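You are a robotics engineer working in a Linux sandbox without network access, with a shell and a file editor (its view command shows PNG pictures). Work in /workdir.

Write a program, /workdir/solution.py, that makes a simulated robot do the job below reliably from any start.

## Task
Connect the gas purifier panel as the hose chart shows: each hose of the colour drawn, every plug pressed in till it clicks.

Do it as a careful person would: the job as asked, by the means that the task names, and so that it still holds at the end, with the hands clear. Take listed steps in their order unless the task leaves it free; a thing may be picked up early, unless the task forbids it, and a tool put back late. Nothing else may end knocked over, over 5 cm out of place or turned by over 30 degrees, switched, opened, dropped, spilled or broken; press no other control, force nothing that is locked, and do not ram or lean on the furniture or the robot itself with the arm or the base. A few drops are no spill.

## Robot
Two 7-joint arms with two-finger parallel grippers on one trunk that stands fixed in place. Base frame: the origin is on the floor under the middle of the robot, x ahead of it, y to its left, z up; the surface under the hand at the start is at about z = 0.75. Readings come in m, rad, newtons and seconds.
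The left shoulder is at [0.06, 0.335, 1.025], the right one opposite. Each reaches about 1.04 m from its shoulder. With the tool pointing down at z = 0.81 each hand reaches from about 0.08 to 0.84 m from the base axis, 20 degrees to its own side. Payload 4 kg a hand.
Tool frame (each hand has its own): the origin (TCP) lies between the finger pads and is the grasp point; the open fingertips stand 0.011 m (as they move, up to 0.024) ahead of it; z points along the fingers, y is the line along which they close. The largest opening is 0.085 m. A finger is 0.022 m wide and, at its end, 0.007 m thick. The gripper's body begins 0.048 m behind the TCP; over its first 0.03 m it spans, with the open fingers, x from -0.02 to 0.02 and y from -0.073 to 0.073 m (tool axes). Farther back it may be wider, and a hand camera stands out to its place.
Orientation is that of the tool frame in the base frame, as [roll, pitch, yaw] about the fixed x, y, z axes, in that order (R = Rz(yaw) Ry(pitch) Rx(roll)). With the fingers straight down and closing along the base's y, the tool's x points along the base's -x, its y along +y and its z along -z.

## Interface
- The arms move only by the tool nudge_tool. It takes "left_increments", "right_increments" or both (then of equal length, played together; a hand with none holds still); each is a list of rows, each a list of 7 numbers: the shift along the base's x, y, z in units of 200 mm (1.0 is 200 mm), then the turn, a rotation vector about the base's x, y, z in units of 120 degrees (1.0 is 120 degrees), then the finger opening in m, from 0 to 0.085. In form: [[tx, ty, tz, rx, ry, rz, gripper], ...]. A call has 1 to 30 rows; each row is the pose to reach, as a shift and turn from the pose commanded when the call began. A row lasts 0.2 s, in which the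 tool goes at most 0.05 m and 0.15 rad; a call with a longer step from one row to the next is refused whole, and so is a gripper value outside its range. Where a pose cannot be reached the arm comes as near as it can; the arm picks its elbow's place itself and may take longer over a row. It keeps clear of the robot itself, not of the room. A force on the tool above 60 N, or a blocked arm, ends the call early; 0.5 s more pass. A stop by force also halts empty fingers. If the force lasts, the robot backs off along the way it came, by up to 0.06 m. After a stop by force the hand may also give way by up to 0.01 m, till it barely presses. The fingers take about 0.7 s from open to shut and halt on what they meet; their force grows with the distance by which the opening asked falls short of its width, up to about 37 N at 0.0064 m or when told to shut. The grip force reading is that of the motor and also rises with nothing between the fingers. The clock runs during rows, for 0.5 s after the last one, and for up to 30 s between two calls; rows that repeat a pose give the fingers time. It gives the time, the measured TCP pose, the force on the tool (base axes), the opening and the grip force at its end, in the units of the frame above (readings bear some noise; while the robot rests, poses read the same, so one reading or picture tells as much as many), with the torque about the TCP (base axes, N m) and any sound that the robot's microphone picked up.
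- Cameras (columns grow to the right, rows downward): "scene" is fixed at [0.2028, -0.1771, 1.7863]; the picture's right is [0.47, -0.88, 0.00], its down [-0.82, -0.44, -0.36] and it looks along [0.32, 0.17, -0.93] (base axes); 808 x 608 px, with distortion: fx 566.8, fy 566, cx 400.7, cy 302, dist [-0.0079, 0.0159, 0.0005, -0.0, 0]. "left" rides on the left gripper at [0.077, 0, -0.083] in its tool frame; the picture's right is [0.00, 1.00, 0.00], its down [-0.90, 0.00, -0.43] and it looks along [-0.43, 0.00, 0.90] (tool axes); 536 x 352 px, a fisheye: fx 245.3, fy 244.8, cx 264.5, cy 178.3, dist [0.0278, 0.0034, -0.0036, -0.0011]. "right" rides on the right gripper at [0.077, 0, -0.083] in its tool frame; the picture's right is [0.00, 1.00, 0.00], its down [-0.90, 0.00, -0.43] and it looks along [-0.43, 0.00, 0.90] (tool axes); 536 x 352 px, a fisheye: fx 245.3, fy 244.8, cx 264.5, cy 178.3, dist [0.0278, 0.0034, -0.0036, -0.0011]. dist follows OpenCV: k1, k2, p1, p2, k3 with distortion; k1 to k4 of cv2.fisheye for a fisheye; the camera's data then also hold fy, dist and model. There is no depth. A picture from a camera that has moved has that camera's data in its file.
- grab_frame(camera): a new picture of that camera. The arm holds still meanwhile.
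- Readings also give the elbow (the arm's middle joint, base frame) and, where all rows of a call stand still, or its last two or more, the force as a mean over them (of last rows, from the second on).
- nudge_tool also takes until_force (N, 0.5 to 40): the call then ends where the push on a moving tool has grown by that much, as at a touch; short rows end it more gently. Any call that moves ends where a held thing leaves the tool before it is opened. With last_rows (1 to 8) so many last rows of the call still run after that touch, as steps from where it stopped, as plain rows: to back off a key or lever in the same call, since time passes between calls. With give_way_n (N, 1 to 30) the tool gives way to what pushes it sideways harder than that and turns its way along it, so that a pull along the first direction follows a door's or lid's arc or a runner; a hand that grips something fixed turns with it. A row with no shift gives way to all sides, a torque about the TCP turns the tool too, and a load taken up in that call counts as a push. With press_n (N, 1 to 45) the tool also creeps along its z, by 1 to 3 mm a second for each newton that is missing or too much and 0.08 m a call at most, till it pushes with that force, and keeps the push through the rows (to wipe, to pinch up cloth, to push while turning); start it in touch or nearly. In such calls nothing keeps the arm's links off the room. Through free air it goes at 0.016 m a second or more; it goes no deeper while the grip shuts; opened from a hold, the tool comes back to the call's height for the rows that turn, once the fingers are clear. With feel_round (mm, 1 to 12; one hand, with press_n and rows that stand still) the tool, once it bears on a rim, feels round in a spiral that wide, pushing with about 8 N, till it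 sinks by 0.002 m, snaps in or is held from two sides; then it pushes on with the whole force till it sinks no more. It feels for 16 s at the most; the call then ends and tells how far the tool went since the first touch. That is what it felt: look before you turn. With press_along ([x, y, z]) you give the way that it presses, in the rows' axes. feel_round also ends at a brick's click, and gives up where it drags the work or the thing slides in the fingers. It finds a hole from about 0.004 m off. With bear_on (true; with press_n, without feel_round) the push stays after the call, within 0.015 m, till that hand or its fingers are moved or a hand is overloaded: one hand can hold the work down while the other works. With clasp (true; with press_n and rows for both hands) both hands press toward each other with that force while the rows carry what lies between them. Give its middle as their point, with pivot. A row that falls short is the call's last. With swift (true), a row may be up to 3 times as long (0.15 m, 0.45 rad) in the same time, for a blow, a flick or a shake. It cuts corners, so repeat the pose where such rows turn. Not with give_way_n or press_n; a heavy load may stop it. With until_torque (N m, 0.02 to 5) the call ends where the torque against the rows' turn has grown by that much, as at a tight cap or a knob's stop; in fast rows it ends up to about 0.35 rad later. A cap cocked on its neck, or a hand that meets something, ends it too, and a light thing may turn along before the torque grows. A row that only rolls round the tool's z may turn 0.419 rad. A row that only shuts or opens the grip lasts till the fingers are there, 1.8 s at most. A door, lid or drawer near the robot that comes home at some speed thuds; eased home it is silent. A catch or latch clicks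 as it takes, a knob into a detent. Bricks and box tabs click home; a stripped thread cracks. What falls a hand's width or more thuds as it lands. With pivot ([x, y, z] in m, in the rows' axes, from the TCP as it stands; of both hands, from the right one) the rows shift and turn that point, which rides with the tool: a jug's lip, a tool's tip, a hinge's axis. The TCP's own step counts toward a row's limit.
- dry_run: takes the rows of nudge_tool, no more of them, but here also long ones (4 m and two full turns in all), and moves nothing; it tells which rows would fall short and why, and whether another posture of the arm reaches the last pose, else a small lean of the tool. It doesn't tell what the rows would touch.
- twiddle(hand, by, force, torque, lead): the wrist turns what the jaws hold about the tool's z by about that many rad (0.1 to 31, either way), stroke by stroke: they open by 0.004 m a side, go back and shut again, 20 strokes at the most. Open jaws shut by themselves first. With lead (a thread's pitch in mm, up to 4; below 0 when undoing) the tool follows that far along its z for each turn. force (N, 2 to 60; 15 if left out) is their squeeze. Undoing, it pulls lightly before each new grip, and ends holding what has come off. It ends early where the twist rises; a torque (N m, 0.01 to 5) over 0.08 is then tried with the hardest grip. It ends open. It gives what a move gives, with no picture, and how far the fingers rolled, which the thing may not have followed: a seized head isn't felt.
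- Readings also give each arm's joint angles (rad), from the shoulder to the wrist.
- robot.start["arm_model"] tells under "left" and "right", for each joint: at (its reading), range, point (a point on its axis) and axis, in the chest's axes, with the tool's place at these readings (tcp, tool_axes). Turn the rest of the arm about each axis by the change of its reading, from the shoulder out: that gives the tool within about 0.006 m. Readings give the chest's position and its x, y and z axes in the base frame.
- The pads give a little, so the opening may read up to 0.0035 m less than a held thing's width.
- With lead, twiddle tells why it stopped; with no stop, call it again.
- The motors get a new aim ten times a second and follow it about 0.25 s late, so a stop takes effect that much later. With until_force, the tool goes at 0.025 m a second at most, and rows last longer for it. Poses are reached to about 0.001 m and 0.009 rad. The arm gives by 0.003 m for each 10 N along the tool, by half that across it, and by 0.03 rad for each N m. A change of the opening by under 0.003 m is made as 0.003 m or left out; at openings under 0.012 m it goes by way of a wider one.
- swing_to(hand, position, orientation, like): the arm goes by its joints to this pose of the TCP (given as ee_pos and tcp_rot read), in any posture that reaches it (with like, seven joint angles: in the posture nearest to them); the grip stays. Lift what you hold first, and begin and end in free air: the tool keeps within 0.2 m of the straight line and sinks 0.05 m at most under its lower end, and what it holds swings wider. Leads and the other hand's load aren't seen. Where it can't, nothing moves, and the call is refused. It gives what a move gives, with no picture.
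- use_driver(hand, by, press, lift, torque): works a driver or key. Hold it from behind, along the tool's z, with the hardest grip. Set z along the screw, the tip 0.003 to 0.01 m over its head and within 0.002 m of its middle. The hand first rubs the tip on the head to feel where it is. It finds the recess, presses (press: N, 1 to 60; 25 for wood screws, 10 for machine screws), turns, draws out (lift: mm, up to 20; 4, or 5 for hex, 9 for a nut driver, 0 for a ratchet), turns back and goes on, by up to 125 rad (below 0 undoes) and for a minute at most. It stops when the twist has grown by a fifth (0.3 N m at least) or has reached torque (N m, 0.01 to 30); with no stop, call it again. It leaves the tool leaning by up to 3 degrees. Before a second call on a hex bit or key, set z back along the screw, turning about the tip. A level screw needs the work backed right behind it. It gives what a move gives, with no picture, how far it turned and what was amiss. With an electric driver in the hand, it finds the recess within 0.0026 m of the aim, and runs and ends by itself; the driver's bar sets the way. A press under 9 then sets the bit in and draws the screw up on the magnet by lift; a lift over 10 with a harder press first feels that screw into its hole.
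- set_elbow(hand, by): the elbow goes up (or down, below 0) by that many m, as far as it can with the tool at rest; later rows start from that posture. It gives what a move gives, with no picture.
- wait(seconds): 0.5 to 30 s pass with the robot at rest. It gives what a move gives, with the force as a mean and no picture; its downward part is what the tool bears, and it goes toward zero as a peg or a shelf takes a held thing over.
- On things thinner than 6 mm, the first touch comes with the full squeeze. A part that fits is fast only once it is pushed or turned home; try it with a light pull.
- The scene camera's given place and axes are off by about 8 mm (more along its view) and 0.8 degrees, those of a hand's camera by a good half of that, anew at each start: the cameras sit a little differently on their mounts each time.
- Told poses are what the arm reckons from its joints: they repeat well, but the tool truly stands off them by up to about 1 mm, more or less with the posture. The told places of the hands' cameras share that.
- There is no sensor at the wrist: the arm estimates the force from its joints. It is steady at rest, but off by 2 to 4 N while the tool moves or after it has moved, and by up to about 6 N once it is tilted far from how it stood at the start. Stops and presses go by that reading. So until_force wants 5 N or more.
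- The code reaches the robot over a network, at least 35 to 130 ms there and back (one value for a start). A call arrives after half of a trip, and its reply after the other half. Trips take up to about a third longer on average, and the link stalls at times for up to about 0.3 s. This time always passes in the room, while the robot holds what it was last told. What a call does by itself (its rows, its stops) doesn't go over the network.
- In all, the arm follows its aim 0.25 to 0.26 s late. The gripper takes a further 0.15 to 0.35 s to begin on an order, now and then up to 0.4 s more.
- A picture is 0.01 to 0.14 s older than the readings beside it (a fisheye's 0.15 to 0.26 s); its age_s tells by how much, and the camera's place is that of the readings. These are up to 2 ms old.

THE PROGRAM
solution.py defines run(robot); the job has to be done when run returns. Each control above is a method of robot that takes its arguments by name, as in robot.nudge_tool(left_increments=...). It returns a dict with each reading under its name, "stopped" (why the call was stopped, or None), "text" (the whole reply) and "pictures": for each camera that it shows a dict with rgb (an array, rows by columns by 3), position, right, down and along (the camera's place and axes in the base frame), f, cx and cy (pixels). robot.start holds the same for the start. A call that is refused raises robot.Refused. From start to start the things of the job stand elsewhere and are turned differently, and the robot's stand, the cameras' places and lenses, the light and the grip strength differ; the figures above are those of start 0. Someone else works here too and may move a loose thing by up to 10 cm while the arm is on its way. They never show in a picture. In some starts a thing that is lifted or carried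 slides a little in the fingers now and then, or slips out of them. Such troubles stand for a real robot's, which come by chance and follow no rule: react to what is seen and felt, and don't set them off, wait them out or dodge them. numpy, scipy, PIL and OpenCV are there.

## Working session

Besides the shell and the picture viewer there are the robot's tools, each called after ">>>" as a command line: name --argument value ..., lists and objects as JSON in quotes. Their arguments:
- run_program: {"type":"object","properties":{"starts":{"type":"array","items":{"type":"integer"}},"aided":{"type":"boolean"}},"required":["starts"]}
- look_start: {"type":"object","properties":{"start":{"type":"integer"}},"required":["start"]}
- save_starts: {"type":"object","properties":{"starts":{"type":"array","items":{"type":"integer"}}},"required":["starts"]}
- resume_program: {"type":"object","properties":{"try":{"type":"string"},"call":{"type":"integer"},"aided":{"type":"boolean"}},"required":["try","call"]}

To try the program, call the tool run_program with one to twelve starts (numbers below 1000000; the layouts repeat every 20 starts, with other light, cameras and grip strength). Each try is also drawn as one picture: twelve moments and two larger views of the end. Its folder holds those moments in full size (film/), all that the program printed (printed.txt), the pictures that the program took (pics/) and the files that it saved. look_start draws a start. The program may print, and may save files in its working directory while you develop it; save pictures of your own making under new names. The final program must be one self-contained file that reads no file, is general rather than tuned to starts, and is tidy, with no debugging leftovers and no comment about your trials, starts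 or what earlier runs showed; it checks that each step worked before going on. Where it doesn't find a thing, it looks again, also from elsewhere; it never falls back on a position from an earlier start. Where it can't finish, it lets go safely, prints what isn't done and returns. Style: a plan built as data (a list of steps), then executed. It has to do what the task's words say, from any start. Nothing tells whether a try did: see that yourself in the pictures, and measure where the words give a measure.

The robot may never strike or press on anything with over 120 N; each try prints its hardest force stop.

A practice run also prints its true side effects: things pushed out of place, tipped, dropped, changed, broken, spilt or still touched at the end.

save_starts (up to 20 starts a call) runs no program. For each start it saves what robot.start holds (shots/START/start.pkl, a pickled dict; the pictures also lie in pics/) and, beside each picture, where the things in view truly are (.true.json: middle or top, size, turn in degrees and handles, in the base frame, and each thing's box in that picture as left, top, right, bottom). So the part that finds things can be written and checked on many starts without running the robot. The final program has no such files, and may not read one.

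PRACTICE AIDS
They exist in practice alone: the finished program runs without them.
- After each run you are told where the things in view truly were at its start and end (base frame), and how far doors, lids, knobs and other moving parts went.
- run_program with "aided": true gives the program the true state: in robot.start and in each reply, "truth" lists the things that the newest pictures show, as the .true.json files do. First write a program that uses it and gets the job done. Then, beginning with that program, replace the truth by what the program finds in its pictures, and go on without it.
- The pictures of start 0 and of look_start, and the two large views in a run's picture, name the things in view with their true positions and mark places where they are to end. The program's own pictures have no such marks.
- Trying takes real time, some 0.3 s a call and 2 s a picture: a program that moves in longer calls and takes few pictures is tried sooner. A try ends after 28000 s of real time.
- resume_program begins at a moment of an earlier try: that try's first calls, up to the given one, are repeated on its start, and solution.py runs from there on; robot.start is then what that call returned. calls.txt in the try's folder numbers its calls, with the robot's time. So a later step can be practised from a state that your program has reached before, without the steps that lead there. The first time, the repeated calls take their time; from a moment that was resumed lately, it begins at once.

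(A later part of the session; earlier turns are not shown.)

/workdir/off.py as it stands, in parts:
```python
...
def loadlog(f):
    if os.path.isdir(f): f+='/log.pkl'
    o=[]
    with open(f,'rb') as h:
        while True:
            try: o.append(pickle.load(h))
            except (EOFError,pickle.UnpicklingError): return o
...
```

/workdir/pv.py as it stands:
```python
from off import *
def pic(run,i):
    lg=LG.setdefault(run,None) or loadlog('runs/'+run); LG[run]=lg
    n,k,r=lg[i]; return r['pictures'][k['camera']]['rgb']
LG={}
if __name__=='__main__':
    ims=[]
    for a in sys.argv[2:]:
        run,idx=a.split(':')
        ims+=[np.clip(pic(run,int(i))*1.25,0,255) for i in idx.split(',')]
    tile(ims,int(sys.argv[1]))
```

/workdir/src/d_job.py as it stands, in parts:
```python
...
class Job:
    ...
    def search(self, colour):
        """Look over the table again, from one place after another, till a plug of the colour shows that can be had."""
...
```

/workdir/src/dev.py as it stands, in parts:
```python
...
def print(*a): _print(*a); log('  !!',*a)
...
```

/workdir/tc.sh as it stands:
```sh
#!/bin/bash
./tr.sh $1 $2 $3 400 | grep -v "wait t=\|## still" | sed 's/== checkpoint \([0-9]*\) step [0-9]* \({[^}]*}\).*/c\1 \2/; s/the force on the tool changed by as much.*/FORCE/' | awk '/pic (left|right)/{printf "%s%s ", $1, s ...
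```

```bash
cd /workdir; cat src/b_view.py src/c_plug.py
```

```text
# ---------------------------------------------------------------- pictures

class View:
    """A picture of a hand's fisheye camera, with that camera's place."""

    def __init__(self, picture, hand, white=1.0):
        self.hand = hand
        self.rgb = (np.asarray(picture["rgb"]) / white).astype(np.float32)
        self.grey = self.rgb.mean(2)
        self.position = np.array(picture["position"], float)
        left, _, right = np.linalg.svd(np.column_stack([picture["right"], picture["down"], picture["along"]]))
        self.axes = left @ right
        self.focal = np.array([picture["f"], picture.get("fy", picture["f"])])
        self.centre = np.array([picture["cx"], picture["cy"]])
        self.lens = np.r_[np.array(picture["dist"], float)[3::-1], 1]

    def mounted(self, error):
        """The same view with the camera shifted and turned by the error of its mount."""
        view = copy.copy(self)
        view.position = self.position + self.axes @ error[:3]
        view.axes = self.axes @ turn(error[3:])
        return view

    def project(self, points):
        local = (np.asarray(points, float) - self.position) @ self.axes
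        radius = np.hypot(local[..., 0], local[..., 1]) + 1e-12
        angle = np.minimum(np.arctan2(radius, local[..., 2]), 1.45)
        scale = angle * np.polyval(self.lens, angle * angle) / radius
        return local[..., :2] * scale[..., None] * self.focal + self.centre

    def sample(self, image, points):
        return sample(image, self.project(points))

    def shows(self, points):
        """Which points lie near the camera and in the part of its picture that the fingers leave free."""
        right, down = np.moveaxis((self.project(points) - self.centre) / self.focal, -1, 0)
        return (abs(down + 0.28) < 0.4) & (np.hypot(right, down) < 1) & (self.pixels_per_metre(points) > 560)

    def pixels_per_metre(self, points):
        return self.focal[0] / np.linalg.norm(points - self.position, axis=-1)

    def chroma(self, colour):
        """How far each pixel is from grey toward the colour, and how bright it is in that colour."""
        red, green, blue = np.moveaxis(cv2.GaussianBlur(self.rgb, (0, 0), 0.6), 2, 0)
        strong, middle, weak = (blue, green, red) if colour == "blue" else (red, green, blue)
        low, high, _ = COLOURS[colour]
        hue = (middle - weak) / np.maximum(strong - weak, 1)
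        gate = np.clip(np.minimum(hue - low, high - hue) / 0.08 + 0.5, 0, 1)
        return gate * np.maximum(strong - middle, 0), strong

    def tint(self, colour):
        """1 where the picture has a plug's colour, 0 where it has not."""
        chroma, bright = self.chroma(colour)
        return np.clip(chroma / (bright + 12) / COLOURS[colour][2] * 1.6 - 0.3, 0, 1)


def sample(image, pixels):
    flat = np.asarray(pixels, np.float32).reshape(-1, 2)
    width = min(len(flat), 4096)
    padded = np.pad(flat, ((0, -len(flat) % width), (0, 0))).reshape(-1, width, 2)
    values = cv2.remap(image, padded, None, cv2.INTER_LINEAR)
    return values.reshape((-1,) + image.shape[2:])[:len(flat)].reshape(np.shape(pixels)[:-1] + image.shape[2:])


def level_grid(x_range, y_range, z, step):
    x, y = np.meshgrid(np.arange(*x_range, step), np.arange(*y_range, step), indexing="ij")
    return np.stack([x, y, np.full_like(x, z)], -1)


def socket_pattern(step):
    """A socket from above: a dark hole within a dark ring."""
    half = int(0.012 / step)
    radius = np.hypot(*np.mgrid[-half:half + 1, -half:half + 1]) * step
    hole = np.clip((0.0035 - radius) / step + 0.5, 0, 1)
    ring = np.clip((0.0013 - abs(radius - 0.009)) / step + 0.5, 0, 1)
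    return cv2.GaussianBlur((1 - hole - 0.75 * ring).astype(np.float32), (0, 0), 0.0006 / step)


def find_panel(views, seated):
    """The panel's rough pose, from where its free sockets and seated plugs fit best, and how well they fit (0 to 1)."""
    step, z = 0.001, TABLE_Z + PANEL_HEIGHT
    grid, pattern = level_grid((0.25, 0.95), (-0.45, 0.5), z, step), socket_pattern(step)
    noise = np.random.default_rng(0).normal(size=grid.shape[:2]).astype(np.float32)
    free = np.max([cv2.matchTemplate(view.sample(view.grey, grid) + noise, pattern, cv2.TM_CCOEFF_NORMED)
                   for view in views], 0)
    scores = {None: np.pad(np.clip(free, 0, 1) ** 2, len(pattern) // 2)}
    for colour in set(seated.values()):
        tints = [view.sample(view.tint(colour), grid + PLUG_HALF * UP) for view in views]
        scores[colour] = 0.7 * np.max([cv2.erode(cv2.blur(tint, (3, 3)), np.ones((7, 7))) for tint in tints], 0)
    scores = {kind: cv2.GaussianBlur(cv2.dilate(score, np.ones((9, 9))), (0, 0), 2)[::2, ::2]
              for kind, score in scores.items()}
    best = (0, None)
    for yaw in np.radians(np.arange(-30, 31, 1.0)):
        offsets = np.round(on_panel([0, 0, 0, yaw], LAYOUT)[:, :2] / (2 * step)).astype(int)
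        total = np.mean([np.roll(scores[seated.get(name)], -offset, (0, 1))
                         for name, offset in zip(SOCKETS, offsets)], 0)
        i, j = np.unravel_index(total.argmax(), total.shape)
        if total[i, j] > best[0]:
            best = (total[i, j], np.r_[grid[2 * i, 2 * j], yaw])
    return best[1], best[0]


def find_socket(view, place, within):
    """The free socket that the view shows near a place, as a point at that height, or None."""
    step = 0.0004
    pattern = socket_pattern(step)
    reach = int(within / step)
    half = (reach + len(pattern) // 2) * step
    patch = view.sample(view.grey, place + level_grid((-half, half + step / 2), (-half, half + step / 2), 0, step))
    score = cv2.matchTemplate(patch, pattern, cv2.TM_CCOEFF_NORMED)
    i, j = np.unravel_index(score.argmax(), score.shape)
    if score[i, j] < 0.72 or min(i, j) == 0 or max(i, j) == 2 * reach:
        return None
    fine = [0.5 * (a - c) / (a - 2 * b + c) for a, b, c in (score[i - 1:i + 2, j], score[i, j - 1:j + 2])]
    return place + step * np.array([i - reach + fine[0], j - reach + fine[1], 0])


def refine_panel(views, rough, free, yaw):
    """The panel's pose fitted to the free sockets seen, near `yaw` where they tell none; None if none is seen."""
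    def posed(values):
        return np.insert(values, 2, rough[2])

    seen = [(SOCKETS[name], point) for view in views for name in free
            for point in [find_socket(view, on_panel(rough, SOCKETS[name]), 0.012)] if point is not None]
    if not seen:
        return None
    places, points = zip(*seen)
    fit = least_squares(lambda values: np.r_[(on_panel(posed(values), places) - points).ravel() / 0.001,
                                             (values[2] - yaw) / 0.02], rough[[0, 1, 3]], loss="soft_l1", x_scale=0.001)
    return posed(fit.x)


def calibrate(views, panel):
    """The panel's pose and both cameras' mount errors, fitted to the sockets seen; None if too few agree."""
    def mounted(values):
        return [view.mounted(values[4:10] if view.hand == "left" else values[10:]) for view in views]

    def misfit(values):
        sockets = on_panel(values[:4], LAYOUT)
        pixels = np.array([view.project(sockets) for view in mounted(values)])
        return np.r_[(pixels[which, socket] - found).ravel() / 0.3, (values[2] - panel[2]) / 0.0003,
                     values[4:] / np.tile([0.004] * 3 + [0.008] * 3, 2)]

    values = np.r_[panel, np.zeros(12)]
    for within in (0.015, 0.006):
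        seen = [(i, k, view.project(point)) for i, view in enumerate(mounted(values))
                for k, place in enumerate(on_panel(values[:4], LAYOUT))
                for point in [find_socket(view, place, within)] if point is not None]
        if len(seen) < 12:
            return None
        which, socket, found = (np.array(column) for column in zip(*seen))
        fit = least_squares(misfit, values, loss="soft_l1", x_scale=0.001)
        values = fit.x
    good = np.linalg.norm(fit.fun[:2 * len(seen)].reshape(-1, 2), axis=1) < 4
    if any(sum(views[i].hand == hand for i in which[good]) < 10 for hand in HANDS):
        return None
    return values[:4], {"left": values[4:10], "right": values[10:]}


def white_of(views, panel):
    """The colour cast of a camera, from the grey top of the panel."""
    spots = on_panel(panel, [(a, b) for a in np.linspace(-0.1, 0.1, 9) for b in (-0.172, -0.11, 0.11, 0.172)])
    seen = np.concatenate([view.sample(view.rgb, spots) for view in views])
    seen = seen[seen.min(1) > 0.5 * np.percentile(seen, 90)]
    return np.median(seen / seen[:, 1:2], 0)


# ---------------------------------------------------------------- plugs

Plug = namedtuple("Plug", "place axis match")


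def outline(view, place, axis):
    """Points of a plug's coloured outline in a view, and the outline's outward normals in the picture."""
    sight = view.position - place
    along = sight @ axis
    facing = sight - along * axis
    edge = np.arccos(min(PLUG_RADIUS / np.linalg.norm(facing), 0.9))
    u, v = unit(facing), np.cross(axis, unit(facing))
    points, tangents = [], []
    for sign in (1, -1):
        for level in np.linspace(-0.8, 0.8, 12) * PLUG_HALF:
            points.append(level * axis + PLUG_RADIUS * (u * np.cos(edge) + v * sign * np.sin(edge)))
            tangents.append(axis)
        face_seen = sign * along > PLUG_HALF
        spread = np.linspace(-0.65, 0.65, 12)
        for angle in np.pi + spread[abs(spread) > 0.35] * (np.pi - edge) if face_seen else spread * edge:
            points.append(sign * PLUG_HALF * axis + PLUG_RADIUS * (u * np.cos(angle) + v * np.sin(angle)))
            tangents.append(v * np.cos(angle) - u * np.sin(angle))
    points = place + np.array(points)
    pixels = view.project(points)
    normals = (view.project(points + 1e-4 * np.array(tangents)) - pixels)[:, ::-1] * [1, -1]
    normals /= np.linalg.norm(normals, axis=1, keepdims=True) + 1e-12
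    return points, pixels, normals * np.sign(np.sum(normals * (pixels - view.project(place)), 1))[:, None]


def edge_offsets(chroma, pixels, normals, reach):
    """How far along each normal the colour ends, in pixels, and how sharply."""
    steps = np.arange(-reach - 1, reach + 1.01, 0.25)
    profile = sample(chroma, pixels[:, None] + steps[:, None] * normals[:, None])
    fall, steps = profile[:, :-6] - profile[:, 6:], steps[3:-3]
    peak = (fall * np.exp(-0.5 * (steps / reach) ** 2)).argmax(1)
    weight = np.maximum(fall, 0) ** 2 * (abs(steps - steps[peak][:, None]) <= 1) + 1e-9
    return (weight * steps).sum(1) / weight.sum(1), fall[np.arange(len(fall)), peak]


def fit_plug(views, colour, place, axis, slack, frame=np.eye(3)):
    """Fit a plug to its outline in some views. Slack is how far it may shift (m) and turn (rad) in the frame."""
    chromas = [view.chroma(colour)[0] for view in views]
    total, slack = np.zeros(6), np.array(slack)
    for reach in (0.005, 0.004, 0.003, 0.002, 0.002, 0.0015, 0.0015, 0.0015):
        rows, targets, matches = [np.diag(1 / slack)], [-total / slack], []
        for view, chroma in zip(views, chromas):
            points, pixels, normals = outline(view, place, axis)
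            pixel_reach = max(2.0, reach * view.pixels_per_metre(place))
            offsets, sharp = edge_offsets(chroma, pixels, normals, pixel_reach)
            sure = np.clip(sharp / max(0.5 * np.median(sharp), 4), 0, 1)
            weight = sure / np.sqrt(1 + (offsets / (0.35 * pixel_reach)) ** 2) / 0.6
            motions = [*frame.T, *(np.cross(way, points - place) for way in frame.T)]
            slopes = [np.sum((view.project(points + 1e-4 * motion) - pixels) * normals, 1) / 1e-4 for motion in motions]
            rows.append(np.transpose(slopes) * weight[:, None])
            targets.append(offsets * weight)
            matches.append(np.mean((sure > 0.6) & (abs(offsets) < 1.2)))
        change = np.linalg.lstsq(np.vstack(rows), np.concatenate(targets), rcond=None)[0]
        total += change
        place, axis = place + frame @ change[:3], turn(frame @ change[3:]) @ axis
    return Plug(place, axis, np.array(matches))


def refit_plug(views, colour, plug):
    """Fit a hanging plug again with one more view, which may show it leaning otherwise than the first ones did."""
    sight = unit(plug.place - views[-1].position)
    fits = [fit_plug(views, colour, plug.place, turn(sight * angle) @ plug.axis, [0.005] * 3 + [0.2] * 3)
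            for angle in (0, -0.25, 0.25, -0.5, 0.5)]
    return pointed(views, colour, max(fits, key=lambda fit: fit.match.sum() + fit.match[-1]))


def pointed(views, colour, plug):
    """The plug with its axis toward its pin, which is the end where no cord goes on. In doubt it points down."""
    near = np.random.default_rng(0).uniform(-0.0017, 0.0017, (40, 3))
    ends = plug.place + np.multiply.outer([0.0235, -0.0235], plug.axis)[:, None] + near
    weights = [np.sum(np.cross(unit(plug.place - view.position), plug.axis) ** 2) * max(match - 0.4, 0.01) + 1e-6
               for view, match in zip(views, plug.match)]
    ahead, behind = np.average([view.sample(view.tint(colour), ends).mean(1) for view in views], 0, weights)
    return plug._replace(axis=-plug.axis) if ahead - behind > 0.02 - 0.1 * plug.axis[2] else plug


def bar_scores(tint, shapes):
    """How well a coloured bar fits at each place of a 1 mm grid, and its direction there.

    `shapes` gives the bar and the margin that has to be free, from the distances along and across its middle.
    """
    offsets = np.moveaxis(np.mgrid[-20:21, -20:21], 0, 2) * 0.001
    yaws, scores = np.arange(-90, 90, 15), []
    for yaw in yaws:
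        bar, margin = shapes(abs(offsets @ heading(yaw)[:2]), abs(offsets @ heading(yaw + 90)[:2]))
        scores.append(cv2.filter2D(tint, -1, bar / bar.sum() - margin / margin.sum()))
    return np.max(scores, 0), yaws[np.argmax(scores, 0)]


def lying_plugs(view, colour, z, radius):
    """The plugs of a colour that lie flat at about a height, in front of a camera that looks down."""
    def shapes(along, across):
        outside = np.maximum(along - PLUG_HALF, across - PLUG_RADIUS)
        return outside < -0.001, abs(outside - 0.004) < 0.002

    x, y = view.position[:2] + view.axes[:2, 2] * (view.position[2] - z)
    grid = level_grid((x - radius, x + radius), (y - radius, y + radius), z, 0.001)
    best, yaws = bar_scores(view.sample(view.tint(colour), grid), shapes)
    plugs = []
    for i, j in np.argwhere((best > 0.5) & (best == cv2.dilate(best, np.ones((15, 15))))):
        axis = -heading(yaws[i, j])
        plug = fit_plug([view], colour, grid[i, j], axis, [0.005, 0.005, 0.0003, 0.01, 0.01, 0.3])
        red, _, blue = view.sample(view.rgb, plug.place[None])[0]
        if plug.match[0] > 0.6 and (colour != "brown" or blue > 0.3 * red):
            plugs.append(pointed([view], colour, plug))
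    return plugs


def lying_cord(views, colour, panel):
    """A stretch of cord that most views show on the table, with room round it, given like a plug; or None."""
    def shapes(along, across):
        return (along < 0.018) & (across < 0.0015), (along < 0.018) & (across > 0.005) & (across < 0.014)

    grid = level_grid((0.22, 0.88), (-0.5, 0.55), TABLE_Z + HOSE_RADIUS, 0.001)
    tints = np.array([view.sample(view.tint(colour), grid) for view in views])
    shown = np.array([view.shows(grid) for view in views])
    count = shown.sum(0)
    tint = np.take_along_axis(np.sort(tints * shown, 0), len(views) - 1 - count[None] // 2, 0)[0] * (count > 1)
    plugs = cv2.dilate(cv2.erode(tint, np.ones((7, 7))), np.ones((25, 25)))
    best, yaws = bar_scores(np.minimum(tint, 0.5) * (plugs < 0.3), shapes)
    ahead, aside = np.moveaxis(panel_place(panel, grid), 2, 0)
    best *= (panel_gap(panel, grid) > 0.04) & ((ahead < 0.09) | (abs(aside) > 0.29))
    cords = []
    for i, j in np.argwhere((best > 0.2) & (best == cv2.dilate(best, np.ones((21, 21))))):
        cord = Plug(grid[i, j], -heading(yaws[i, j]), best[i, j])
        view = views[tints[:, i, j].argmax()]
        cords.append((crowding(view, cord) - cord.match + 0.5 * np.hypot(*cord.place[:2]), cord))
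    return min(cords, key=lambda item: item[0])[1] if cords else None


def confirms(view, colour, plug):
    """Whether a view shows a plug where another has: what is only printed on the chart fails this."""
    if view.sample(view.chroma(colour)[0], plug.place[None])[0] < 5:
        return False
    return fit_plug([view], colour, plug.place, plug.axis, [0.001] * 3 + [0.03] * 3).match[0] > 0.7


def crowding(view, plug):
    """How much of the room that the fingers need on both sides of a lying plug is taken (0 to about 1)."""
    side = np.cross(UP, plug.axis)
    along, across = np.meshgrid(np.arange(-0.016, 0.017, 0.002), np.arange(0.011, 0.046, 0.001))
    room = np.array([plug.place + along[..., None] * plug.axis + sign * across[..., None] * side for sign in (1, -1)])
    grey = view.sample(view.grey, room)
    coloured = np.max([view.sample(view.tint(colour), room) for colour in COLOURS], 0)
    dark = grey < 0.45 * np.percentile(grey, 80)
    return np.mean(6 * coloured * (across < 0.027) + 3 * dark * (coloured < 0.1))


def has_moved(before, after, colour):
    """Whether something of the colour stands elsewhere in the second of two views from one place."""
    return np.sum(abs(cv2.GaussianBlur(after.tint(colour) - before.tint(colour), (0, 0), 1)) > 0.4) > 70


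def plug_at(views, colour, place):
    """The plug that fits best near a place in the air: pointing down, unless another way fits clearly better."""
    def fitted(axis):
        plug = Plug(place, axis, None)
        for _ in range(3):
            plug = fit_plug(views, colour, plug.place, plug.axis, [0.01] * 3 + [0.3] * 3)
            if plug.axis @ axis > np.cos(np.radians(10)) and plug.match.min() > 0.8:
                break
        return plug

    best = fitted(-UP)
    if best.match.mean() < 0.92:
        other = max((fitted(unit(1.5 * heading(azimuth) - UP)) for azimuth in range(0, 360, 60)),
                    key=lambda plug: plug.match.mean())
        if other.match.mean() > best.match.mean() + 0.08 and other.axis[2] > -0.8:
            best = other
    return pointed(views, colour, best)


def hanging_plug(views, colour, below):
    """The plug that hangs on its hose below a point, from two or more views, or None."""
    step = 0.003
    grid = np.moveaxis(np.mgrid[-0.11:0.11:step, -0.14:0.14:step, -HOSE_LENGTH - 0.05:-0.15:step], 0, 3) + below
    score = np.ones(grid.shape[:3], np.float32)
    for view in views:
        tint = view.tint(colour)
        size = PLUG_RADIUS * view.pixels_per_metre(grid)
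        pixels = view.project(grid)
        blob = np.zeros_like(score)
        for radius in 3.5 * 1.3 ** np.arange(7):
            chosen = abs(np.log(size / radius)) <= np.log(1.3) / 2
            if chosen.any():
                spots = cv2.GaussianBlur(tint, (0, 0), 0.6 * radius) - 0.7 * cv2.GaussianBlur(tint, (0, 0), 2 * radius)
                blob[chosen] = sample(spots, pixels[chosen])
        score *= np.maximum(blob, 0)
    plugs = []
    for _ in range(4):
        peak = np.unravel_index(score.argmax(), score.shape)
        if score[peak] < 0.25 ** len(views):
            break
        plugs.append(plug_at(views, colour, grid[peak]))
        score[np.linalg.norm(grid - grid[peak], axis=-1) < 0.02] = 0
    plug = max(plugs, key=lambda plug: plug.match.sum(), default=None)
    return plug if plug is not None and plug.match.min() > 0.45 and plug.match.mean() > 0.6 else None
```

```bash
cd /workdir; python3 ev.py 033_start59 0 1200 | cut -c1-1500
```

```text
step 0 take_posture [] 
step 1 survey [] 
step 2 connect [brown, OXYGEN OUT, CARRIER] 
 c17 -- 19:right (row 8: joint 4 at its end ; short by 0.008 m and 0.017 rad)'] ] 4l 5r 7l 8r 10l 11r 13l 14r 16l 17r 21r l[0.771,-0.27,0.757] t90/90 25:right (row 6: joint 4 at its end ; short by 0.012 m and 0.0 rad)'] ] 26:right (row 1: joint 4 at its end ; short by 0.008 m and 0.0 rad)'] ]  !!a hand did not get to its place (out of reach 27:right (row 1: joint 4 at its end ; short by 0.013 m and 0.0 rad)'] ] 28:right (row 1: joint 4 at its end ; short by 0.012 m and 0.0 rad)'] ] 
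 c28 -s 31l 33l 34r h[0.43,0.041,0.985] t15/5 37l h2[0.432,0.042,0.986] t4/5 held 
 c43 ls 
 c46 l- 42l 49r 51r 52l h[0.451,0.042,0.985] t7/14 55r h2[0.451,0.042,0.985] t14/14 held 
 c61 ll p12.1* p0.1 
 c72 -l p11.7* p-0.3 
step 3 connect [brown, OXYGEN OUT, CARRIER] 
step 4 connect [brown, OXYGEN IN, MOISTURE OUT] 
 c84 -- 86l l[0.428,0.277,0.757] t90/90 
 c91 s- 107:heard: thud'] ] 95r 97r 98l 100r 103r 105r 106l 108r 112r 114r 116r 118r 119l 122r 124r 125l h[0.424,0.039,0.986] t14/24 128r h2[0.425,0.038,0.987] t24/24 held 
 c134 sl 
 c137 -l 133r 140l 142l 143r 145l h[0.424,0.031,0.987] t22/23 148l h2[0.424,0.032,0.987] t22/23 held 
 c154 ll p11.3* p-0.7 
 c170 -l p11.7* p-0.3 
step 5 connect [brown, OXYGEN IN, MOISTURE OUT] 
step 6 connect [brown, HELIUM, MOISTURE IN] 
 c181 -- 183r l[0.414,-0.106,0.757] t90/90 
 c188 -s 191l 193l 194r h[0.45,0.023,0.985] t8/8 197l h2[0.45,0.023,0.986] t6/8 held 
 c203 ls 
 c206 l- 202l 209r 211r 212l h[0.428,0.038,0.997] t8/12 215r h2[0.428,0.038,0.997] t11/12 held 
 c221 ll p0.2 p12.3* p0.3 
 c240 l- p11.7* p-0.3 
step 7 connect [brown, HELIUM, MOISTURE IN] 
step 8 connect [blue, AIR, DUST IN] 
 c251 -- 253l l[0.731,0.327,0.757] t90/? 
 c258 s- 261r 263r 264l h[0.447,0.033,0.991] t4/5 267r h2[0.447,0.033,0.991] t2/? 269r 270l !!the blue plug gave way to the hand 
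 c271 s- 274r 276r 277l h[0.447,0.039,0.99] t10/6 280r h2[0.447,0.039,0.99] t4/6 held 
 c286 sl 
 c289 -l 285r 292l 294l 295r h[0.43,0.03,0.999] t11/? 298l h2[0.431,0.031,1.0] t12/? 300l 301r !!the blue plug gave way to the hand 
 c302 -l 305l 307l 308r h[0.431,0.027,0.995] t11/? 311l h2[0.432,0.028,0.995] t12/? held 
 c317 ll p11.5* p-0.5 
 c329 l- 330:left (row 4: joint 4 at its end ; short by 0.029 m and 0.087 rad)'] ] 332:left (row 1: joint 4 at its end ; short by 0.028 m and 0.087 rad)'] ]  !!a hand did not get to its place (out of reach 
 c332 l- 333:left (row 1: joint 4 at its end ; short by 0.027 m and 0.087 rad)'] ] 335:left (row 1: joint 4 at its end ; short by 0.026 m and 0.07 rad)'] ]  !!a hand did not get to its place (out of reach 
 c335 l- 336:left (row 1: joint 4 at its end ; short by 0.025 m and 0.07 rad)'] ] 338:left (row 1: joint 4 at its end ; short by 0.025 m and 0.07 rad)'] ]  !!a hand did not get to its place (out of reach 
 c338 l- 339:left (row 1: joint 4 at its end ; short by 0.025 m and 0.07 rad)'] ] 340:left (row 1: joint 4 at its end ; short by 0.025 m and 0.07 rad)'] ]  !!a hand did not get to its place (out of reach 
 c340 l- 341:left (row 1: joint 4 at its end ; short by 0.025 m and 0.07 rad)'] ] 342:left (row 1: joint 4 at its end ; short by 0.025 m and 0.07 rad)'] ]  !!a hand did not get to its place (out of reach 
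 c342 l- 343:left (row 1: joint 4 at its end ; short by 0.025 m and 0.07 rad)'] ] 344:left (row 1: joint 4 at its end ; short by 0.025 m and 0.07 rad)'] ]  !!a hand did not get to its place (out of reach 
 c344 l- 345:left (row 1: joint 4 at its end ; short by 0.025 m and 0.07 rad)'] ] 346:left (row 1: joint 4 at its end ; short by 0.025 m and 0.07 rad)'] ]  !!a hand did not get to its place (out of reach 
 c346 l- 347:left (row 1: joint 4 at its end ; short by 0.025 m and 0.07 rad)'] ] 348:left (row 1: joint 4 at its end ; short by 0.025 m and 0.07 rad)'] ]  !!a hand did not get to its place (out of reach 349:left (row 1: joint 4 at its end ; short by 0.009 m and 0.0 rad)'] ] 351:left (row 1: joint 4 at its end ; short by 0.008 m and 0.0 rad)'] ] 
step 9 connect [blue, AIR, DUST IN] 
 c353 -- 356:[356 nudge_tool t=566.8 real=899(+1.3) r:[0.422, 0.108, 0.827] w=0.0257 F=[0.7, -0.2  !!a hand did not get to its place (stopped in r 
 c357 -- 360:[360 nudge_tool t=574.3 real=903(+1.2) r:[0.422, 0.108, 0.827] w=0.0257 F=[0.4, -0.9  !!a hand did not get to its place (stopped in r 
 c361 -- 364:[364 nudge_tool t=581.7 real=907(+1.1) r:[0.422, 0.108, 0.827] w=0.0257 F=[-0.1, 0.7  !!a hand did not get to its place (stopped in r 
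 c365 -- 368:[368 nudge_tool t=588.9 real=912(+1.7) r:[0.422, 0.108, 0.826] w=0.0257 F=[0.2, -1.2  !!a hand did not get to its place (stopped in r 
 c369 -- 
 c375 -l 378l 380l 381r h[0.4,0.025,0.995] t8/? 384l h2[0.402,0.027,0.996] t12/? held 
 c390 ll p12.0* p-0.0 
 c401 l- 403:left hand out of reach, approached as far as the arm can: row 1'] ] 405:left (row 1: joint 4 at its end ; short by 0.022 m and 0.0 rad)'] ] 406:left hand out of reach, approached as far as the arm can: row 1
```

```bash
cd /workdir; cat moved.py; cat zt.py; cat tr.sh; ls runs/033_start59 | head; ls runs/033_start59/film
```

```text
"""where seated plugs truly are against the surveyed panel; and hoses under the panel"""
from off import *
for pat in sys.argv[1:]:
  for d in sorted(glob.glob(f'runs/{pat}*')):
    run=d[5:]; lg=loadlog(d); P=state(run,40)['panel']; S=on_panel(P,LAYOUT); worst=0; at=0
    for i,(n,k,r) in enumerate(lg):
        for t in r.get('truth') or []:
            if 'plug' in t['name'] and abs(t['centre'][2]-0.801)<0.0011 and t['tilt']<3:
                e=np.linalg.norm(S[:,:2]-t['centre'][:2],axis=1).min()
                if e>worst+0.001: worst,at=e,i
    print(run,f'{worst*1000:.1f}@{at}',end=' | ')
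print()
from off import *
run=sys.argv[1]; xy=np.array(eval(sys.argv[2])); lg=getlog(run); last=None; out=[]
for i,(n,k,r) in enumerate(lg):
    for t in r.get('truth') or []:
        if 'plug' in t['name'] and np.linalg.norm(np.array(t['centre'][:2])-xy)<0.008 and t['centre'][2]<0.82:
            v=(tuple(np.round(t['centre'],3)),t['tilt'],t['yaw'])
            if v[:2]!=last: out.append(f'{i}:{[float(x) for x in v[0]]} t{v[1]} y{v[2]}')
            last=v[:2]
print(' | '.join(out)[:1500])
#!/bin/bash
# tr.sh RUN a b : trace between two calls, shortened
awk -v a=$2 -v b=$3 '{ if (match($0,/^ +\[[0-9]+ /)) { n=substr($1,2)+0 } if (n>=a && n<=b) print }' runs/$1/trace.txt | sed 's/real=[0-9]*([^)]*)//; s/nudge_tool//; s/; the commanded pose is now the measured one//; s/grab_frame t= */pic /; s/^ *//' | cut -c1-${4:-260}
calls.txt
film
film.png
log.pkl
pics
printed.txt
solution.py
state_134.pkl
state_137.pkl
state_154.pkl
00_0s.png
01_53s.png
02_91s.png
03_137s.png
04_195s.png
05_277s.png
06_426s.png
07_587s.png
08_766s.png
09_902s.png
10_1056s.png
11_1187s.png
```

```bash
cd /workdir; cat > pm.py <<'E'
"""panel pose (truth) over a run"""
from off import *
for pat in sys.argv[1:]:
  for d in sorted(glob.glob(f'runs/{pat}*')):
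    run=d[5:]; lg=loadlog(d); last=None; out=[]; names=set()
    for i,(n,k,r) in enumerate(lg):
        for t in r.get('truth') or []:
            names.add(t['name'])
    print(run,names)
    break
E
python3 pm.py 033_start59; grep -n "## follow\|## panel" runs/033_start59/trace.txt | cut -c1-220 | head -20; python3 moved.py 033
```

```text
033_start59 {'blue gas hose', 'brown gas hose', 'red gas hose', 'blue hose plug', 'red hose plug', 'brown hose plug'}
8:  ## panel [ 0.59        0.066       0.79       -0.01745329] 0.6357557
216:  ## follow [0.498     0.058     0.79      0.4712389] 0.4569392 [0.49823983 0.05806327 0.79       0.46099377] [ 0.59266894  0.06300155  0.79041746 -0.00765996]
631:  ## follow [0.498      0.058      0.79       0.45378561] 0.7069208 [0.49775203 0.05831882 0.79       0.46286703] [0.49823983 0.05806327 0.79       0.46099377]
033_start34 1.3@289 | 033_start39 131.9@611 | 033_start45 1.0@65 | 033_start59 132.5@684 | 033_start63 1.1@89 | 033_start67 1.3@527 | 033_start74 32.3@194 | 033_start79 28.2@300 | 033_start94 1.5@90 | 033_start99 32.7@539 | 
```

View /workdir/runs/033_start59/film.png

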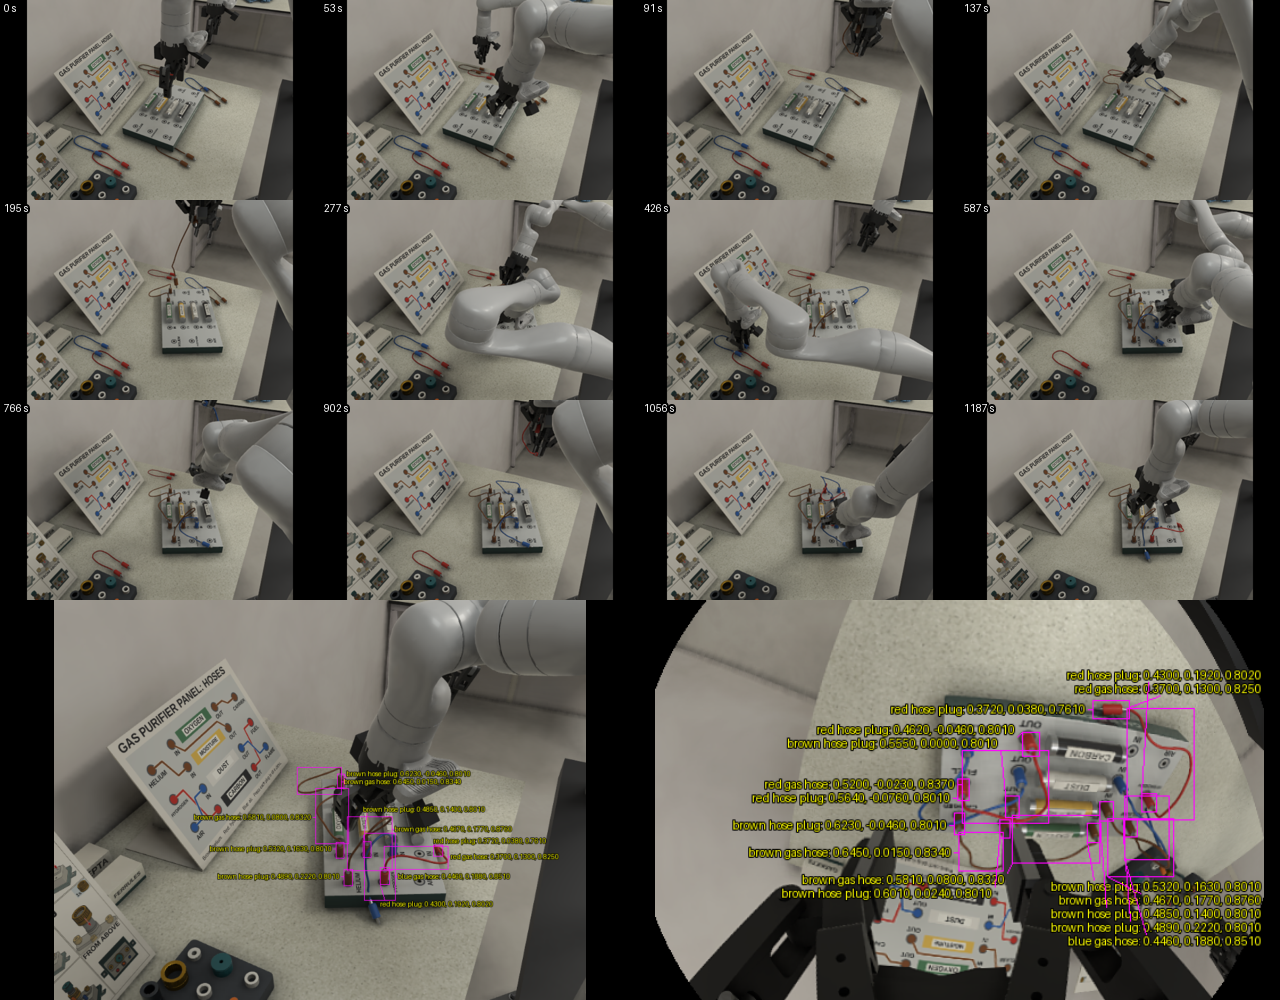

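```bash
cd /workdir; python3 moved.py 030 028 029 027; ./tc.sh 033_start59 60 112 200; grep -h "## follow" runs/033_start{39,74,79,99}/trace.txt | cut -c1-200
```

```text
030_start60 1.8@139 | 030_start61 1.8@365 | 030_start65 1.1@100 | 030_start66 1.5@66 | 030_start69 3.3@515 | 030_start70 1.5@113 | 030_start71 1.1@210 | 030_start74 1.1@147 | 030_start75 1.2@140 | 030_start77 1.1@144 | 030_start78 1.3@495 | 030_start79 35.6@799 | [60r ## slide [0.452, 0.042, 0.985] tilt 13.7 None inhand [1.6, 0.0, 20.2] 35.1 ERR [1.2, 0.1, 0.8] ang 0.6 truetilt 14 slide 0.8 far 6.8 match 0.88
[61  t=111.7  l:[0.43, 0.152, 1.156] w=0.0148 F=[-0.5, 0.0, 0.5] r:[0.43, -0.009, 1.025] w=0.0148 F=[0.4, -0.4, 0.1]  ]
c61 {'left': 'along', 'right': 'along'}
[62  t=114.6  l:[0.662, -0.016, 0.943] w=0.0148 F=[-2.8, 0.3, -0.7] r:[0.67, -0.175, 0.96] w=0.0148 F=[0.2, -0.9, 0.6]  ]
[63l [64  t=116.5  l:[0.662, -0.015, 0.846] w=0.0148 F=[-2.9, 0.2, -0.6] r:[0.671, -0.176, 0.881] w=0.0148 F=[0.5, -0.1, 1.0]  ]
[65l ## slide [0.671, -0.015, 0.829] tilt 1.6 None inhand [2.3, 0.0, 19.3] 34.8 ERR [0.4, -0.4, 0.9] ang 1.6 truetilt 0 slide -0.3 far 6.0 match 0.83
[66  t=117.5  l:[0.662, -0.016, 0.835] w=0.0148 F=[-2.6, 0.9, 0.2]  ]
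[67  t=123.3  l:[0.66, -0.015, 0.821] w=0.0148 F=[-2.6, -0.4, 0.1] ['the left tool went since the first touch: [-0.0033, 0.0007, -0.0123]', 'heard: snap', 'stopped in row 5 (left hand): it sank and be
## pressed 12.1 snap
[68  t=124.9  l:[0.66, -0.015, 0.82] w=0.0148 F=[-11.9, 6.4, 24.8]  ]
## pressed-after 0.1 12.6
[69  t=127.0  l:[0.659, -0.018, 0.821] w=0.0281 F=[-1.7, -1.6, -0.5]  ]
[70  t=128.9  l:[0.6, -0.012, 0.871] w=0.0284 F=[-1.4, 0.8, 0.0]  ]
[71  t=129.9  l:[0.599, -0.015, 0.891] w=0.0284 F=[-1.9, -1.0, -1.5]  ]
[72  t=131.4  l:[0.579, 0.084, 0.981] w=0.0284 F=[-2.4, 1.8, 0.5]  ]
c72 {'left': None, 'right': 'along'}
[73  t=133.3  r:[0.65, -0.094, 0.904] w=0.0148 F=[-0.1, -0.4, -0.7]  ]
[74 set_elbow t=135.5  r:[0.651, -0.094, 0.903] w=0.0148 F=[0.3, -1.7, 1.4]  ]
[75r [76  t=137.1  r:[0.65, -0.093, 0.847] w=0.0148 F=[-0.1, 0.8, -0.8]  ]
[77r ## slide [0.658, -0.087, 0.83] tilt 1.2 None inhand [1.6, 0.0, 20.2] 35.1 ERR [1.0, -0.1, 1.7] ang 2.1 truetilt 2 slide 1.2 far 7.5 match 0.83
[78  t=138.0  r:[0.65, -0.093, 0.835] w=0.0148 F=[0.2, 0.0, 0.3]  ]
[79  t=142.0  r:[0.65, -0.094, 0.822] w=0.0148 F=[1.5, -0.2, 0.4] ['the right tool went since the first touch: [-0.0007, -0.0008, -0.0095]', 'heard: snap', 'stopped in row 5 (right hand): it sank and 
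## pressed 11.7 snap
[80  t=143.6  r:[0.65, -0.094, 0.821] w=0.0148 F=[-7.8, -6.6, 25.7]  ]
## pressed-after -0.3 12.0
[81  t=145.6  r:[0.65, -0.094, 0.821] w=0.0284 F=[1.4, -0.2, -0.1]  ]
[82  t=147.4  r:[0.604, -0.132, 0.875] w=0.0284 F=[1.2, 0.5, 0.3]  ]
[83  t=148.4  r:[0.604, -0.132, 0.891] w=0.0284 F=[0.3, 2.2, -1.2]  ]
[84  t=149.6  r:[0.569, -0.194, 0.981] w=0.0284 F=[0.4, 0.6, 0.2]  ]
==== step 3 connect ['brown', 'OXYGEN OUT', 'CARRIER']
==== step 4 connect ['brown', 'OXYGEN IN', 'MOISTURE OUT']
c84 {'left': None, 'right': None}
[85  t=152.7  l:[0.427, 0.276, 0.866] w=0.0503 F=[-0.8, -1.1, 2.0] r:[0.44, -0.158, 1.02] w=0.0503 F=[1.2, 0.1, -0.3]  ]
[86l ## lying [0.428, 0.277, 0.757] tilt 90.0 [1.0]  ERR [2.0, 0.2, 0.5] ang 0.3 truetilt 90 168 168
[87  t=154.3  l:[0.429, 0.276, 0.82] w=0.0231 F=[0.0, -0.4, 0.4]  ]
[88  t=156.8  l:[0.428, 0.277, 0.775] w=0.0231 F=[-1.5, 0.0, 1.6]  ]
[89  t=158.0  l:[0.428, 0.277, 0.775] w=0.0148 F=[-1.7, 0.3, 2.0]  ]
[90  t=159.8  l:[0.425, 0.275, 0.976] w=0.0148 F=[1.3, -4.6, -18.9]  ]
[91  t=162.6  l:[0.429, 0.278, 1.226] w=0.0148 F=[-0.4, -5.9, -24.0]  ]
c91 {'left': 'askew', 'right': None}
[92  t=165.7  l:[0.407, 0.104, 1.234] w=0.0148 F=[-0.6, 4.3, -13.5] r:[0.561, -0.003, 1.035] w=0.0503 F=[-1.0, -2.5, 0.6]  ]
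[93  t=166.7  l:[0.404, 0.1, 1.23] w=0.0148 F=[-1.4, 3.7, -13.5] r:[0.559, -0.004, 1.035] w=0.0503 F=[-1.5, -1.8, 0.9]  ]
[95r [97r [98l [99  t=176.0  r:[0.56, -0.108, 1.075] w=0.0503 F=[-1.0, -0.9, 1.5]  ]
[100r [101  t=179.4  l:[0.478, 0.094, 1.216] w=0.0148 F=[-7.5, 3.0, -10.1] r:[0.56, -0.003, 1.034] w=0.0503 F=[0.4, -0.9, -0.5]  ]
[103r [105r [106l [107  t=187.6  r:[0.56, -0.108, 1.075] w=0.0503 F=[0.0, -0.9, 0.2] ['heard: thud'] ]
[108r [109  t=195.5  r:[0.56, -0.269, 1.005] w=0.0503 F=[0.3, -0.4, -0.2]  ]
[110  t=197.7  l:[0.446, 0.1, 1.247] w=0.0148 F=[-1.2, -0.4, -1.1] r:[0.561, -0.003, 1.035] w=0.0503 F=[1.1, -1.3, -0.9]  ]
[112r 
  ## follow [0.5        0.05       0.79       0.45378561] 0.48574612 [0.50058491 0.04904503 0.79       0.4569365 ] [ 0.59169405  0.06342745  0.79061847 -0.00432303]
  ## follow [0.5       0.05      0.79      0.4712389] 0.72214895 [0.50040308 0.04971904 0.79       0.46285067] [0.50058491 0.04904503 0.79       0.4569365 ]
  ## follow [0.5        0.05       0.79       0.45378561] 0.7000553 [0.50028785 0.04940217 0.79       0.46093587] [0.50058491 0.04904503 0.79       0.4569365 ]
  ## follow [0.5        0.05       0.79       0.45378561] 0.699964 [0.50023356 0.0495745  0.79       0.46137349] [0.50058491 0.04904503 0.79       0.4569365 ]
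  ## follow [ 0.53        0.01        0.79       -0.10471976] 0.64891636 [ 0.52911988  0.00907955  0.79       -0.09968277] [ 0.54521877  0.01531523  0.78886457 -0.00972596]
  ## follow [ 0.528       0.008       0.79       -0.08726646] 0.71598196 [ 0.52873699  0.00738447  0.79       -0.09711031] [ 0.52911988  0.00907955  0.79       -0.09968277]
  ## follow [0.59  0.062 0.79  0.   ] 0.68777317 [ 0.5894217   0.06232164  0.79       -0.00291122] [ 0.59058134  0.0627943   0.78837413 -0.00400823]
  ## follow [0.576      0.056      0.79       0.08726646] 0.6334419 [0.57584913 0.05573951 0.79       0.08678329] [ 0.59058134  0.0627943   0.78837413 -0.00400823]
  ## follow [0.574      0.054      0.79       0.08726646] 0.69850594 [0.57504101 0.05447311 0.79       0.08676117] [0.57584913 0.05573951 0.79       0.08678329]
  ## follow [0.574      0.054      0.79       0.08726646] 0.7057509 [0.57458795 0.0544078  0.79       0.087757  ] [0.57584913 0.05573951 0.79       0.08678329]
  ## follow [0.574      0.054      0.79       0.08726646] 0.7083408 [0.57445656 0.05439514 0.79       0.08672245] [0.57584913 0.05573951 0.79       0.08678329]
  ## follow [0.574      0.054      0.79       0.08726646] 0.7015985 [0.57461211 0.05437219 0.79       0.08727669] [0.57584913 0.05573951 0.79       0.08678329]
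  ## follow [0.574      0.054      0.79       0.08726646] 0.7003716 [0.57462096 0.05455565 0.79       0.08821469] [0.57584913 0.05573951 0.79       0.08678329]
  ## follow [0.574      0.054      0.79       0.08726646] 0.70040405 [0.57470325 0.0544783  0.79       0.08760968] [0.57584913 0.05573951 0.79       0.08678329]
  ## follow [0.574      0.054      0.79       0.08726646] 0.69681495 [0.57474071 0.05439652 0.79       0.08662614] [0.57584913 0.05573951 0.79       0.08678329]
  ## follow [0.574      0.054      0.79       0.08726646] 0.704781 [0.57473316 0.05446798 0.79       0.08791998] [0.57584913 0.05573951 0.79       0.08678329]
  ## follow [0.574      0.054      0.79       0.08726646] 0.70799816 [0.57470846 0.05438006 0.79       0.08782324] [0.57584913 0.05573951 0.79       0.08678329]
  ## follow [0.574      0.054      0.79       0.08726646] 0.6994909 [0.57444825 0.05427316 0.79       0.08658692] [0.57584913 0.05573951 0.79       0.08678329]
  ## follow [0.574      0.054      0.79       0.08726646] 0.70002353 [0.57473355 0.05458293 0.79       0.08762285] [0.57584913 0.05573951 0.79       0.08678329]
  ## follow [0.574      0.054      0.79       0.08726646] 0.71224225 [0.57453782 0.05443153 0.79       0.08679905] [0.57584913 0.05573951 0.79       0.08678329]
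  ## follow [0.574      0.054      0.79       0.08726646] 0.7017186 [0.57478425 0.05441256 0.79       0.08671247] [0.57584913 0.05573951 0.79       0.08678329]
  ## follow [0.574      0.054      0.79       0.08726646] 0.70916593 [0.5745386  0.05450293 0.79       0.08724594] [0.57584913 0.05573951 0.79       0.08678329]
  ## follow [0.574      0.054      0.79       0.08726646] 0.70055133 [0.57465518 0.05458761 0.79       0.08827681] [0.57584913 0.05573951 0.79       0.08678329]
  ## follow [0.574      0.054      0.79       0.08726646] 0.700072 [0.57455312 0.05435863 0.79       0.08669856] [0.57584913 0.05573951 0.79       0.08678329]
  ## follow [0.574      0.054      0.79       0.08726646] 0.7045197 [0.57446161 0.05454705 0.79       0.08750069] [0.57584913 0.05573951 0.79       0.08678329]
  ## follow [0.574      0.054      0.79       0.08726646] 0.6976447 [0.57452943 0.05445728 0.79       0.0854487 ] [0.57584913 0.05573951 0.79       0.08678329]
  ## follow [0.574      0.054      0.79       0.08726646] 0.7161646 [0.57463192 0.05417082 0.79       0.08599377] [0.57584913 0.05573951 0.79       0.08678329]
  ## follow [0.574      0.054      0.79       0.08726646] 0.68043756 [0.57460383 0.05411079 0.79       0.08695646] [0.57584913 0.05573951 0.79       0.08678329]
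  ## follow [0.576      0.054      0.79       0.08726646] 0.67856354 [0.57450402 0.05419934 0.79       0.08774178] [0.57584913 0.05573951 0.79       0.08678329]
  ## follow [0.574      0.054      0.79       0.08726646] 0.67676485 [0.5745714  0.0542809  0.79       0.08748254] [0.57584913 0.05573951 0.79       0.08678329]
  ## follow [0.576      0.054      0.79       0.08726646] 0.6752224 [0.57463059 0.05434275 0.79       0.08768404] [0.57584913 0.05573951 0.79       0.08678329]
  ## follow [0.576      0.054      0.79       0.08726646] 0.6755567 [0.57483656 0.05439938 0.79       0.0877091 ] [0.57584913 0.05573951 0.79       0.08678329]
  ## follow [0.576      0.054      0.79       0.08726646] 0.68247265 [0.57445158 0.05412507 0.79       0.08741087] [0.57584913 0.05573951 0.79       0.08678329]
  ## follow [0.576      0.054      0.79       0.08726646] 0.6749057 [0.57461144 0.05423516 0.79       0.08755412] [0.57584913 0.05573951 0.79       0.08678329]
  ## follow [0.576      0.054      0.79       0.08726646] 0.6769647 [0.57460999 0.05415864 0.79       0.08722712] [0.57584913 0.05573951 0.79       0.08678329]
  ## follow [0.576      0.054      0.79       0.08726646] 0.67925555 [0.57470036 0.05395951 0.79       0.08757161] [0.57584913 0.05573951 0.79       0.08678329]
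  ## follow [0.574      0.056      0.79       0.08726646] 0.5527788 [0.57435144 0.0545659  0.79       0.09045879] [ 0.59119294  0.06317195  0.78829661 -0.00789492]
  ## follow [0.574      0.054      0.79       0.08726646] 0.7308385 [0.57344716 0.05380937 0.79       0.09132221] [0.57435144 0.0545659  0.79       0.09045879]Traceback (most recent call last):
  File "/workdir/moved.py", line 5, in <module>
    run=d[5:]; lg=loadlog(d); P=state(run,40)['panel']; S=on_panel(P,LAYOUT); worst=0; at=0
                                ~~~~~^^^^^^^^
  File "/workdir/off.py", line 50, in state
    c=max(int(f.split('_')[-1][:-4]) for f in glob.glob(f'/workdir/runs/{run}/state_*.pkl') if int(f.split('_')[-1][:-4])<=call)
ValueError: max() iterable argument is empty
```

```bash
cd /workdir; python3 pv.py 2 033_start59:7,86,95,100; cat > lifts.py <<'E'
"""forces in the calls after a pinch"""
from off import *
for pat in sys.argv[1:]:
  for d in sorted(glob.glob(f'runs/{pat}*')):
    run=d[5:]; tr=open(d+'/trace.txt').read().split('\n'); out=[]
    import re
    for i,l in enumerate(tr):
        if '## lying' in l:
            pl=re.search(r'\[.*?\]',l)[0]; fs=[]
            for m in tr[i+1:i+9]:
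                if 'checkpoint' in m: break
                for f in re.findall(r'F=(\[.*?\])',m): fs.append(np.linalg.norm(eval(f)))
            if fs and max(fs)>7: out.append(f"{re.match(r' *.(.d*)',tr[i+1])[0] if 0 else tr[i+1].split()[0][1:]}{pl} {max(fs):.0f}N")
    if out: print(run,out)
E
python3 lifts.py 02 03
```

```text
025_start22 ['879[0.442, -0.298, 0.757] 8N', '1374[0.39, -0.089, 0.757] 26N', '1391[0.39, -0.083, 0.757] 25N', '1408[0.391, -0.091, 0.757] 27N', '1425[0.391, -0.092, 0.757] 27N', '1448[0.39, -0.093, 0.757] 27N']
025_start27 ['218[0.383, -0.003, 0.757] 10N', '237[0.388, 0.016, 0.757] 8N', '243[0.383, -0.002, 0.757] 10N', '259[0.382, -0.002, 0.757] 13N', '275[0.383, -0.001, 0.757] 16N']
027_start59 ['306[0.469, -0.122, 0.757] 10N', '318[0.468, -0.122, 0.757] 10N', '330[0.469, -0.121, 0.757] 9N', '342[0.468, -0.122, 0.757] 10N', '354[0.468, -0.122, 0.757] 8N', '366[0.469, -0.122, 0.757] 9N', '378[0.468, -0.122, 0.757] 11N', '390[0.469, -0.122, 0.757] 9N', '402[0.468, -0.122, 0.757] 9N', '414[0.468, -0.122, 0.757] 9N', '426[0.468, -0.122, 0.757] 9N', '438[0.468, -0.122, 0.757] 8N', '450[0.468, -0.122, 0.757] 7N', '474[0.469, -0.122, 0.757] 9N', '486[0.468, -0.122, 0.757] 10N', '498[0.468, -0.122, 0.757] 10N', '510[0.468, -0.122, 0.757] 10N', '522[0.468, -0.122, 0.757] 10N', '677[0.468, -0.122, 0.757] 10N', '689[0.468, -0.122, 0.757] 9N', '701[0.469, -0.122, 0.757] 9N', '713[0.468, -0.122, 0.757] 10N', '737[0.468, -0.122, 0.757] 8N', '749[0.469, -0.122, 0.757] 10N']
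030_start74 ['571[0.332, 0.091, 0.757] 7N']
030_start77 ['153[0.656, -0.22, 0.757] 8N']
033_start39 ['88[0.426, 0.277, 0.757] 24N']
033_start59 ['87[0.428, 0.277, 0.757] 25N']
033_start79 ['222[0.426, 0.28, 0.757] 16N']
033_start99 ['87[0.425, 0.277, 0.757] 20N']
```

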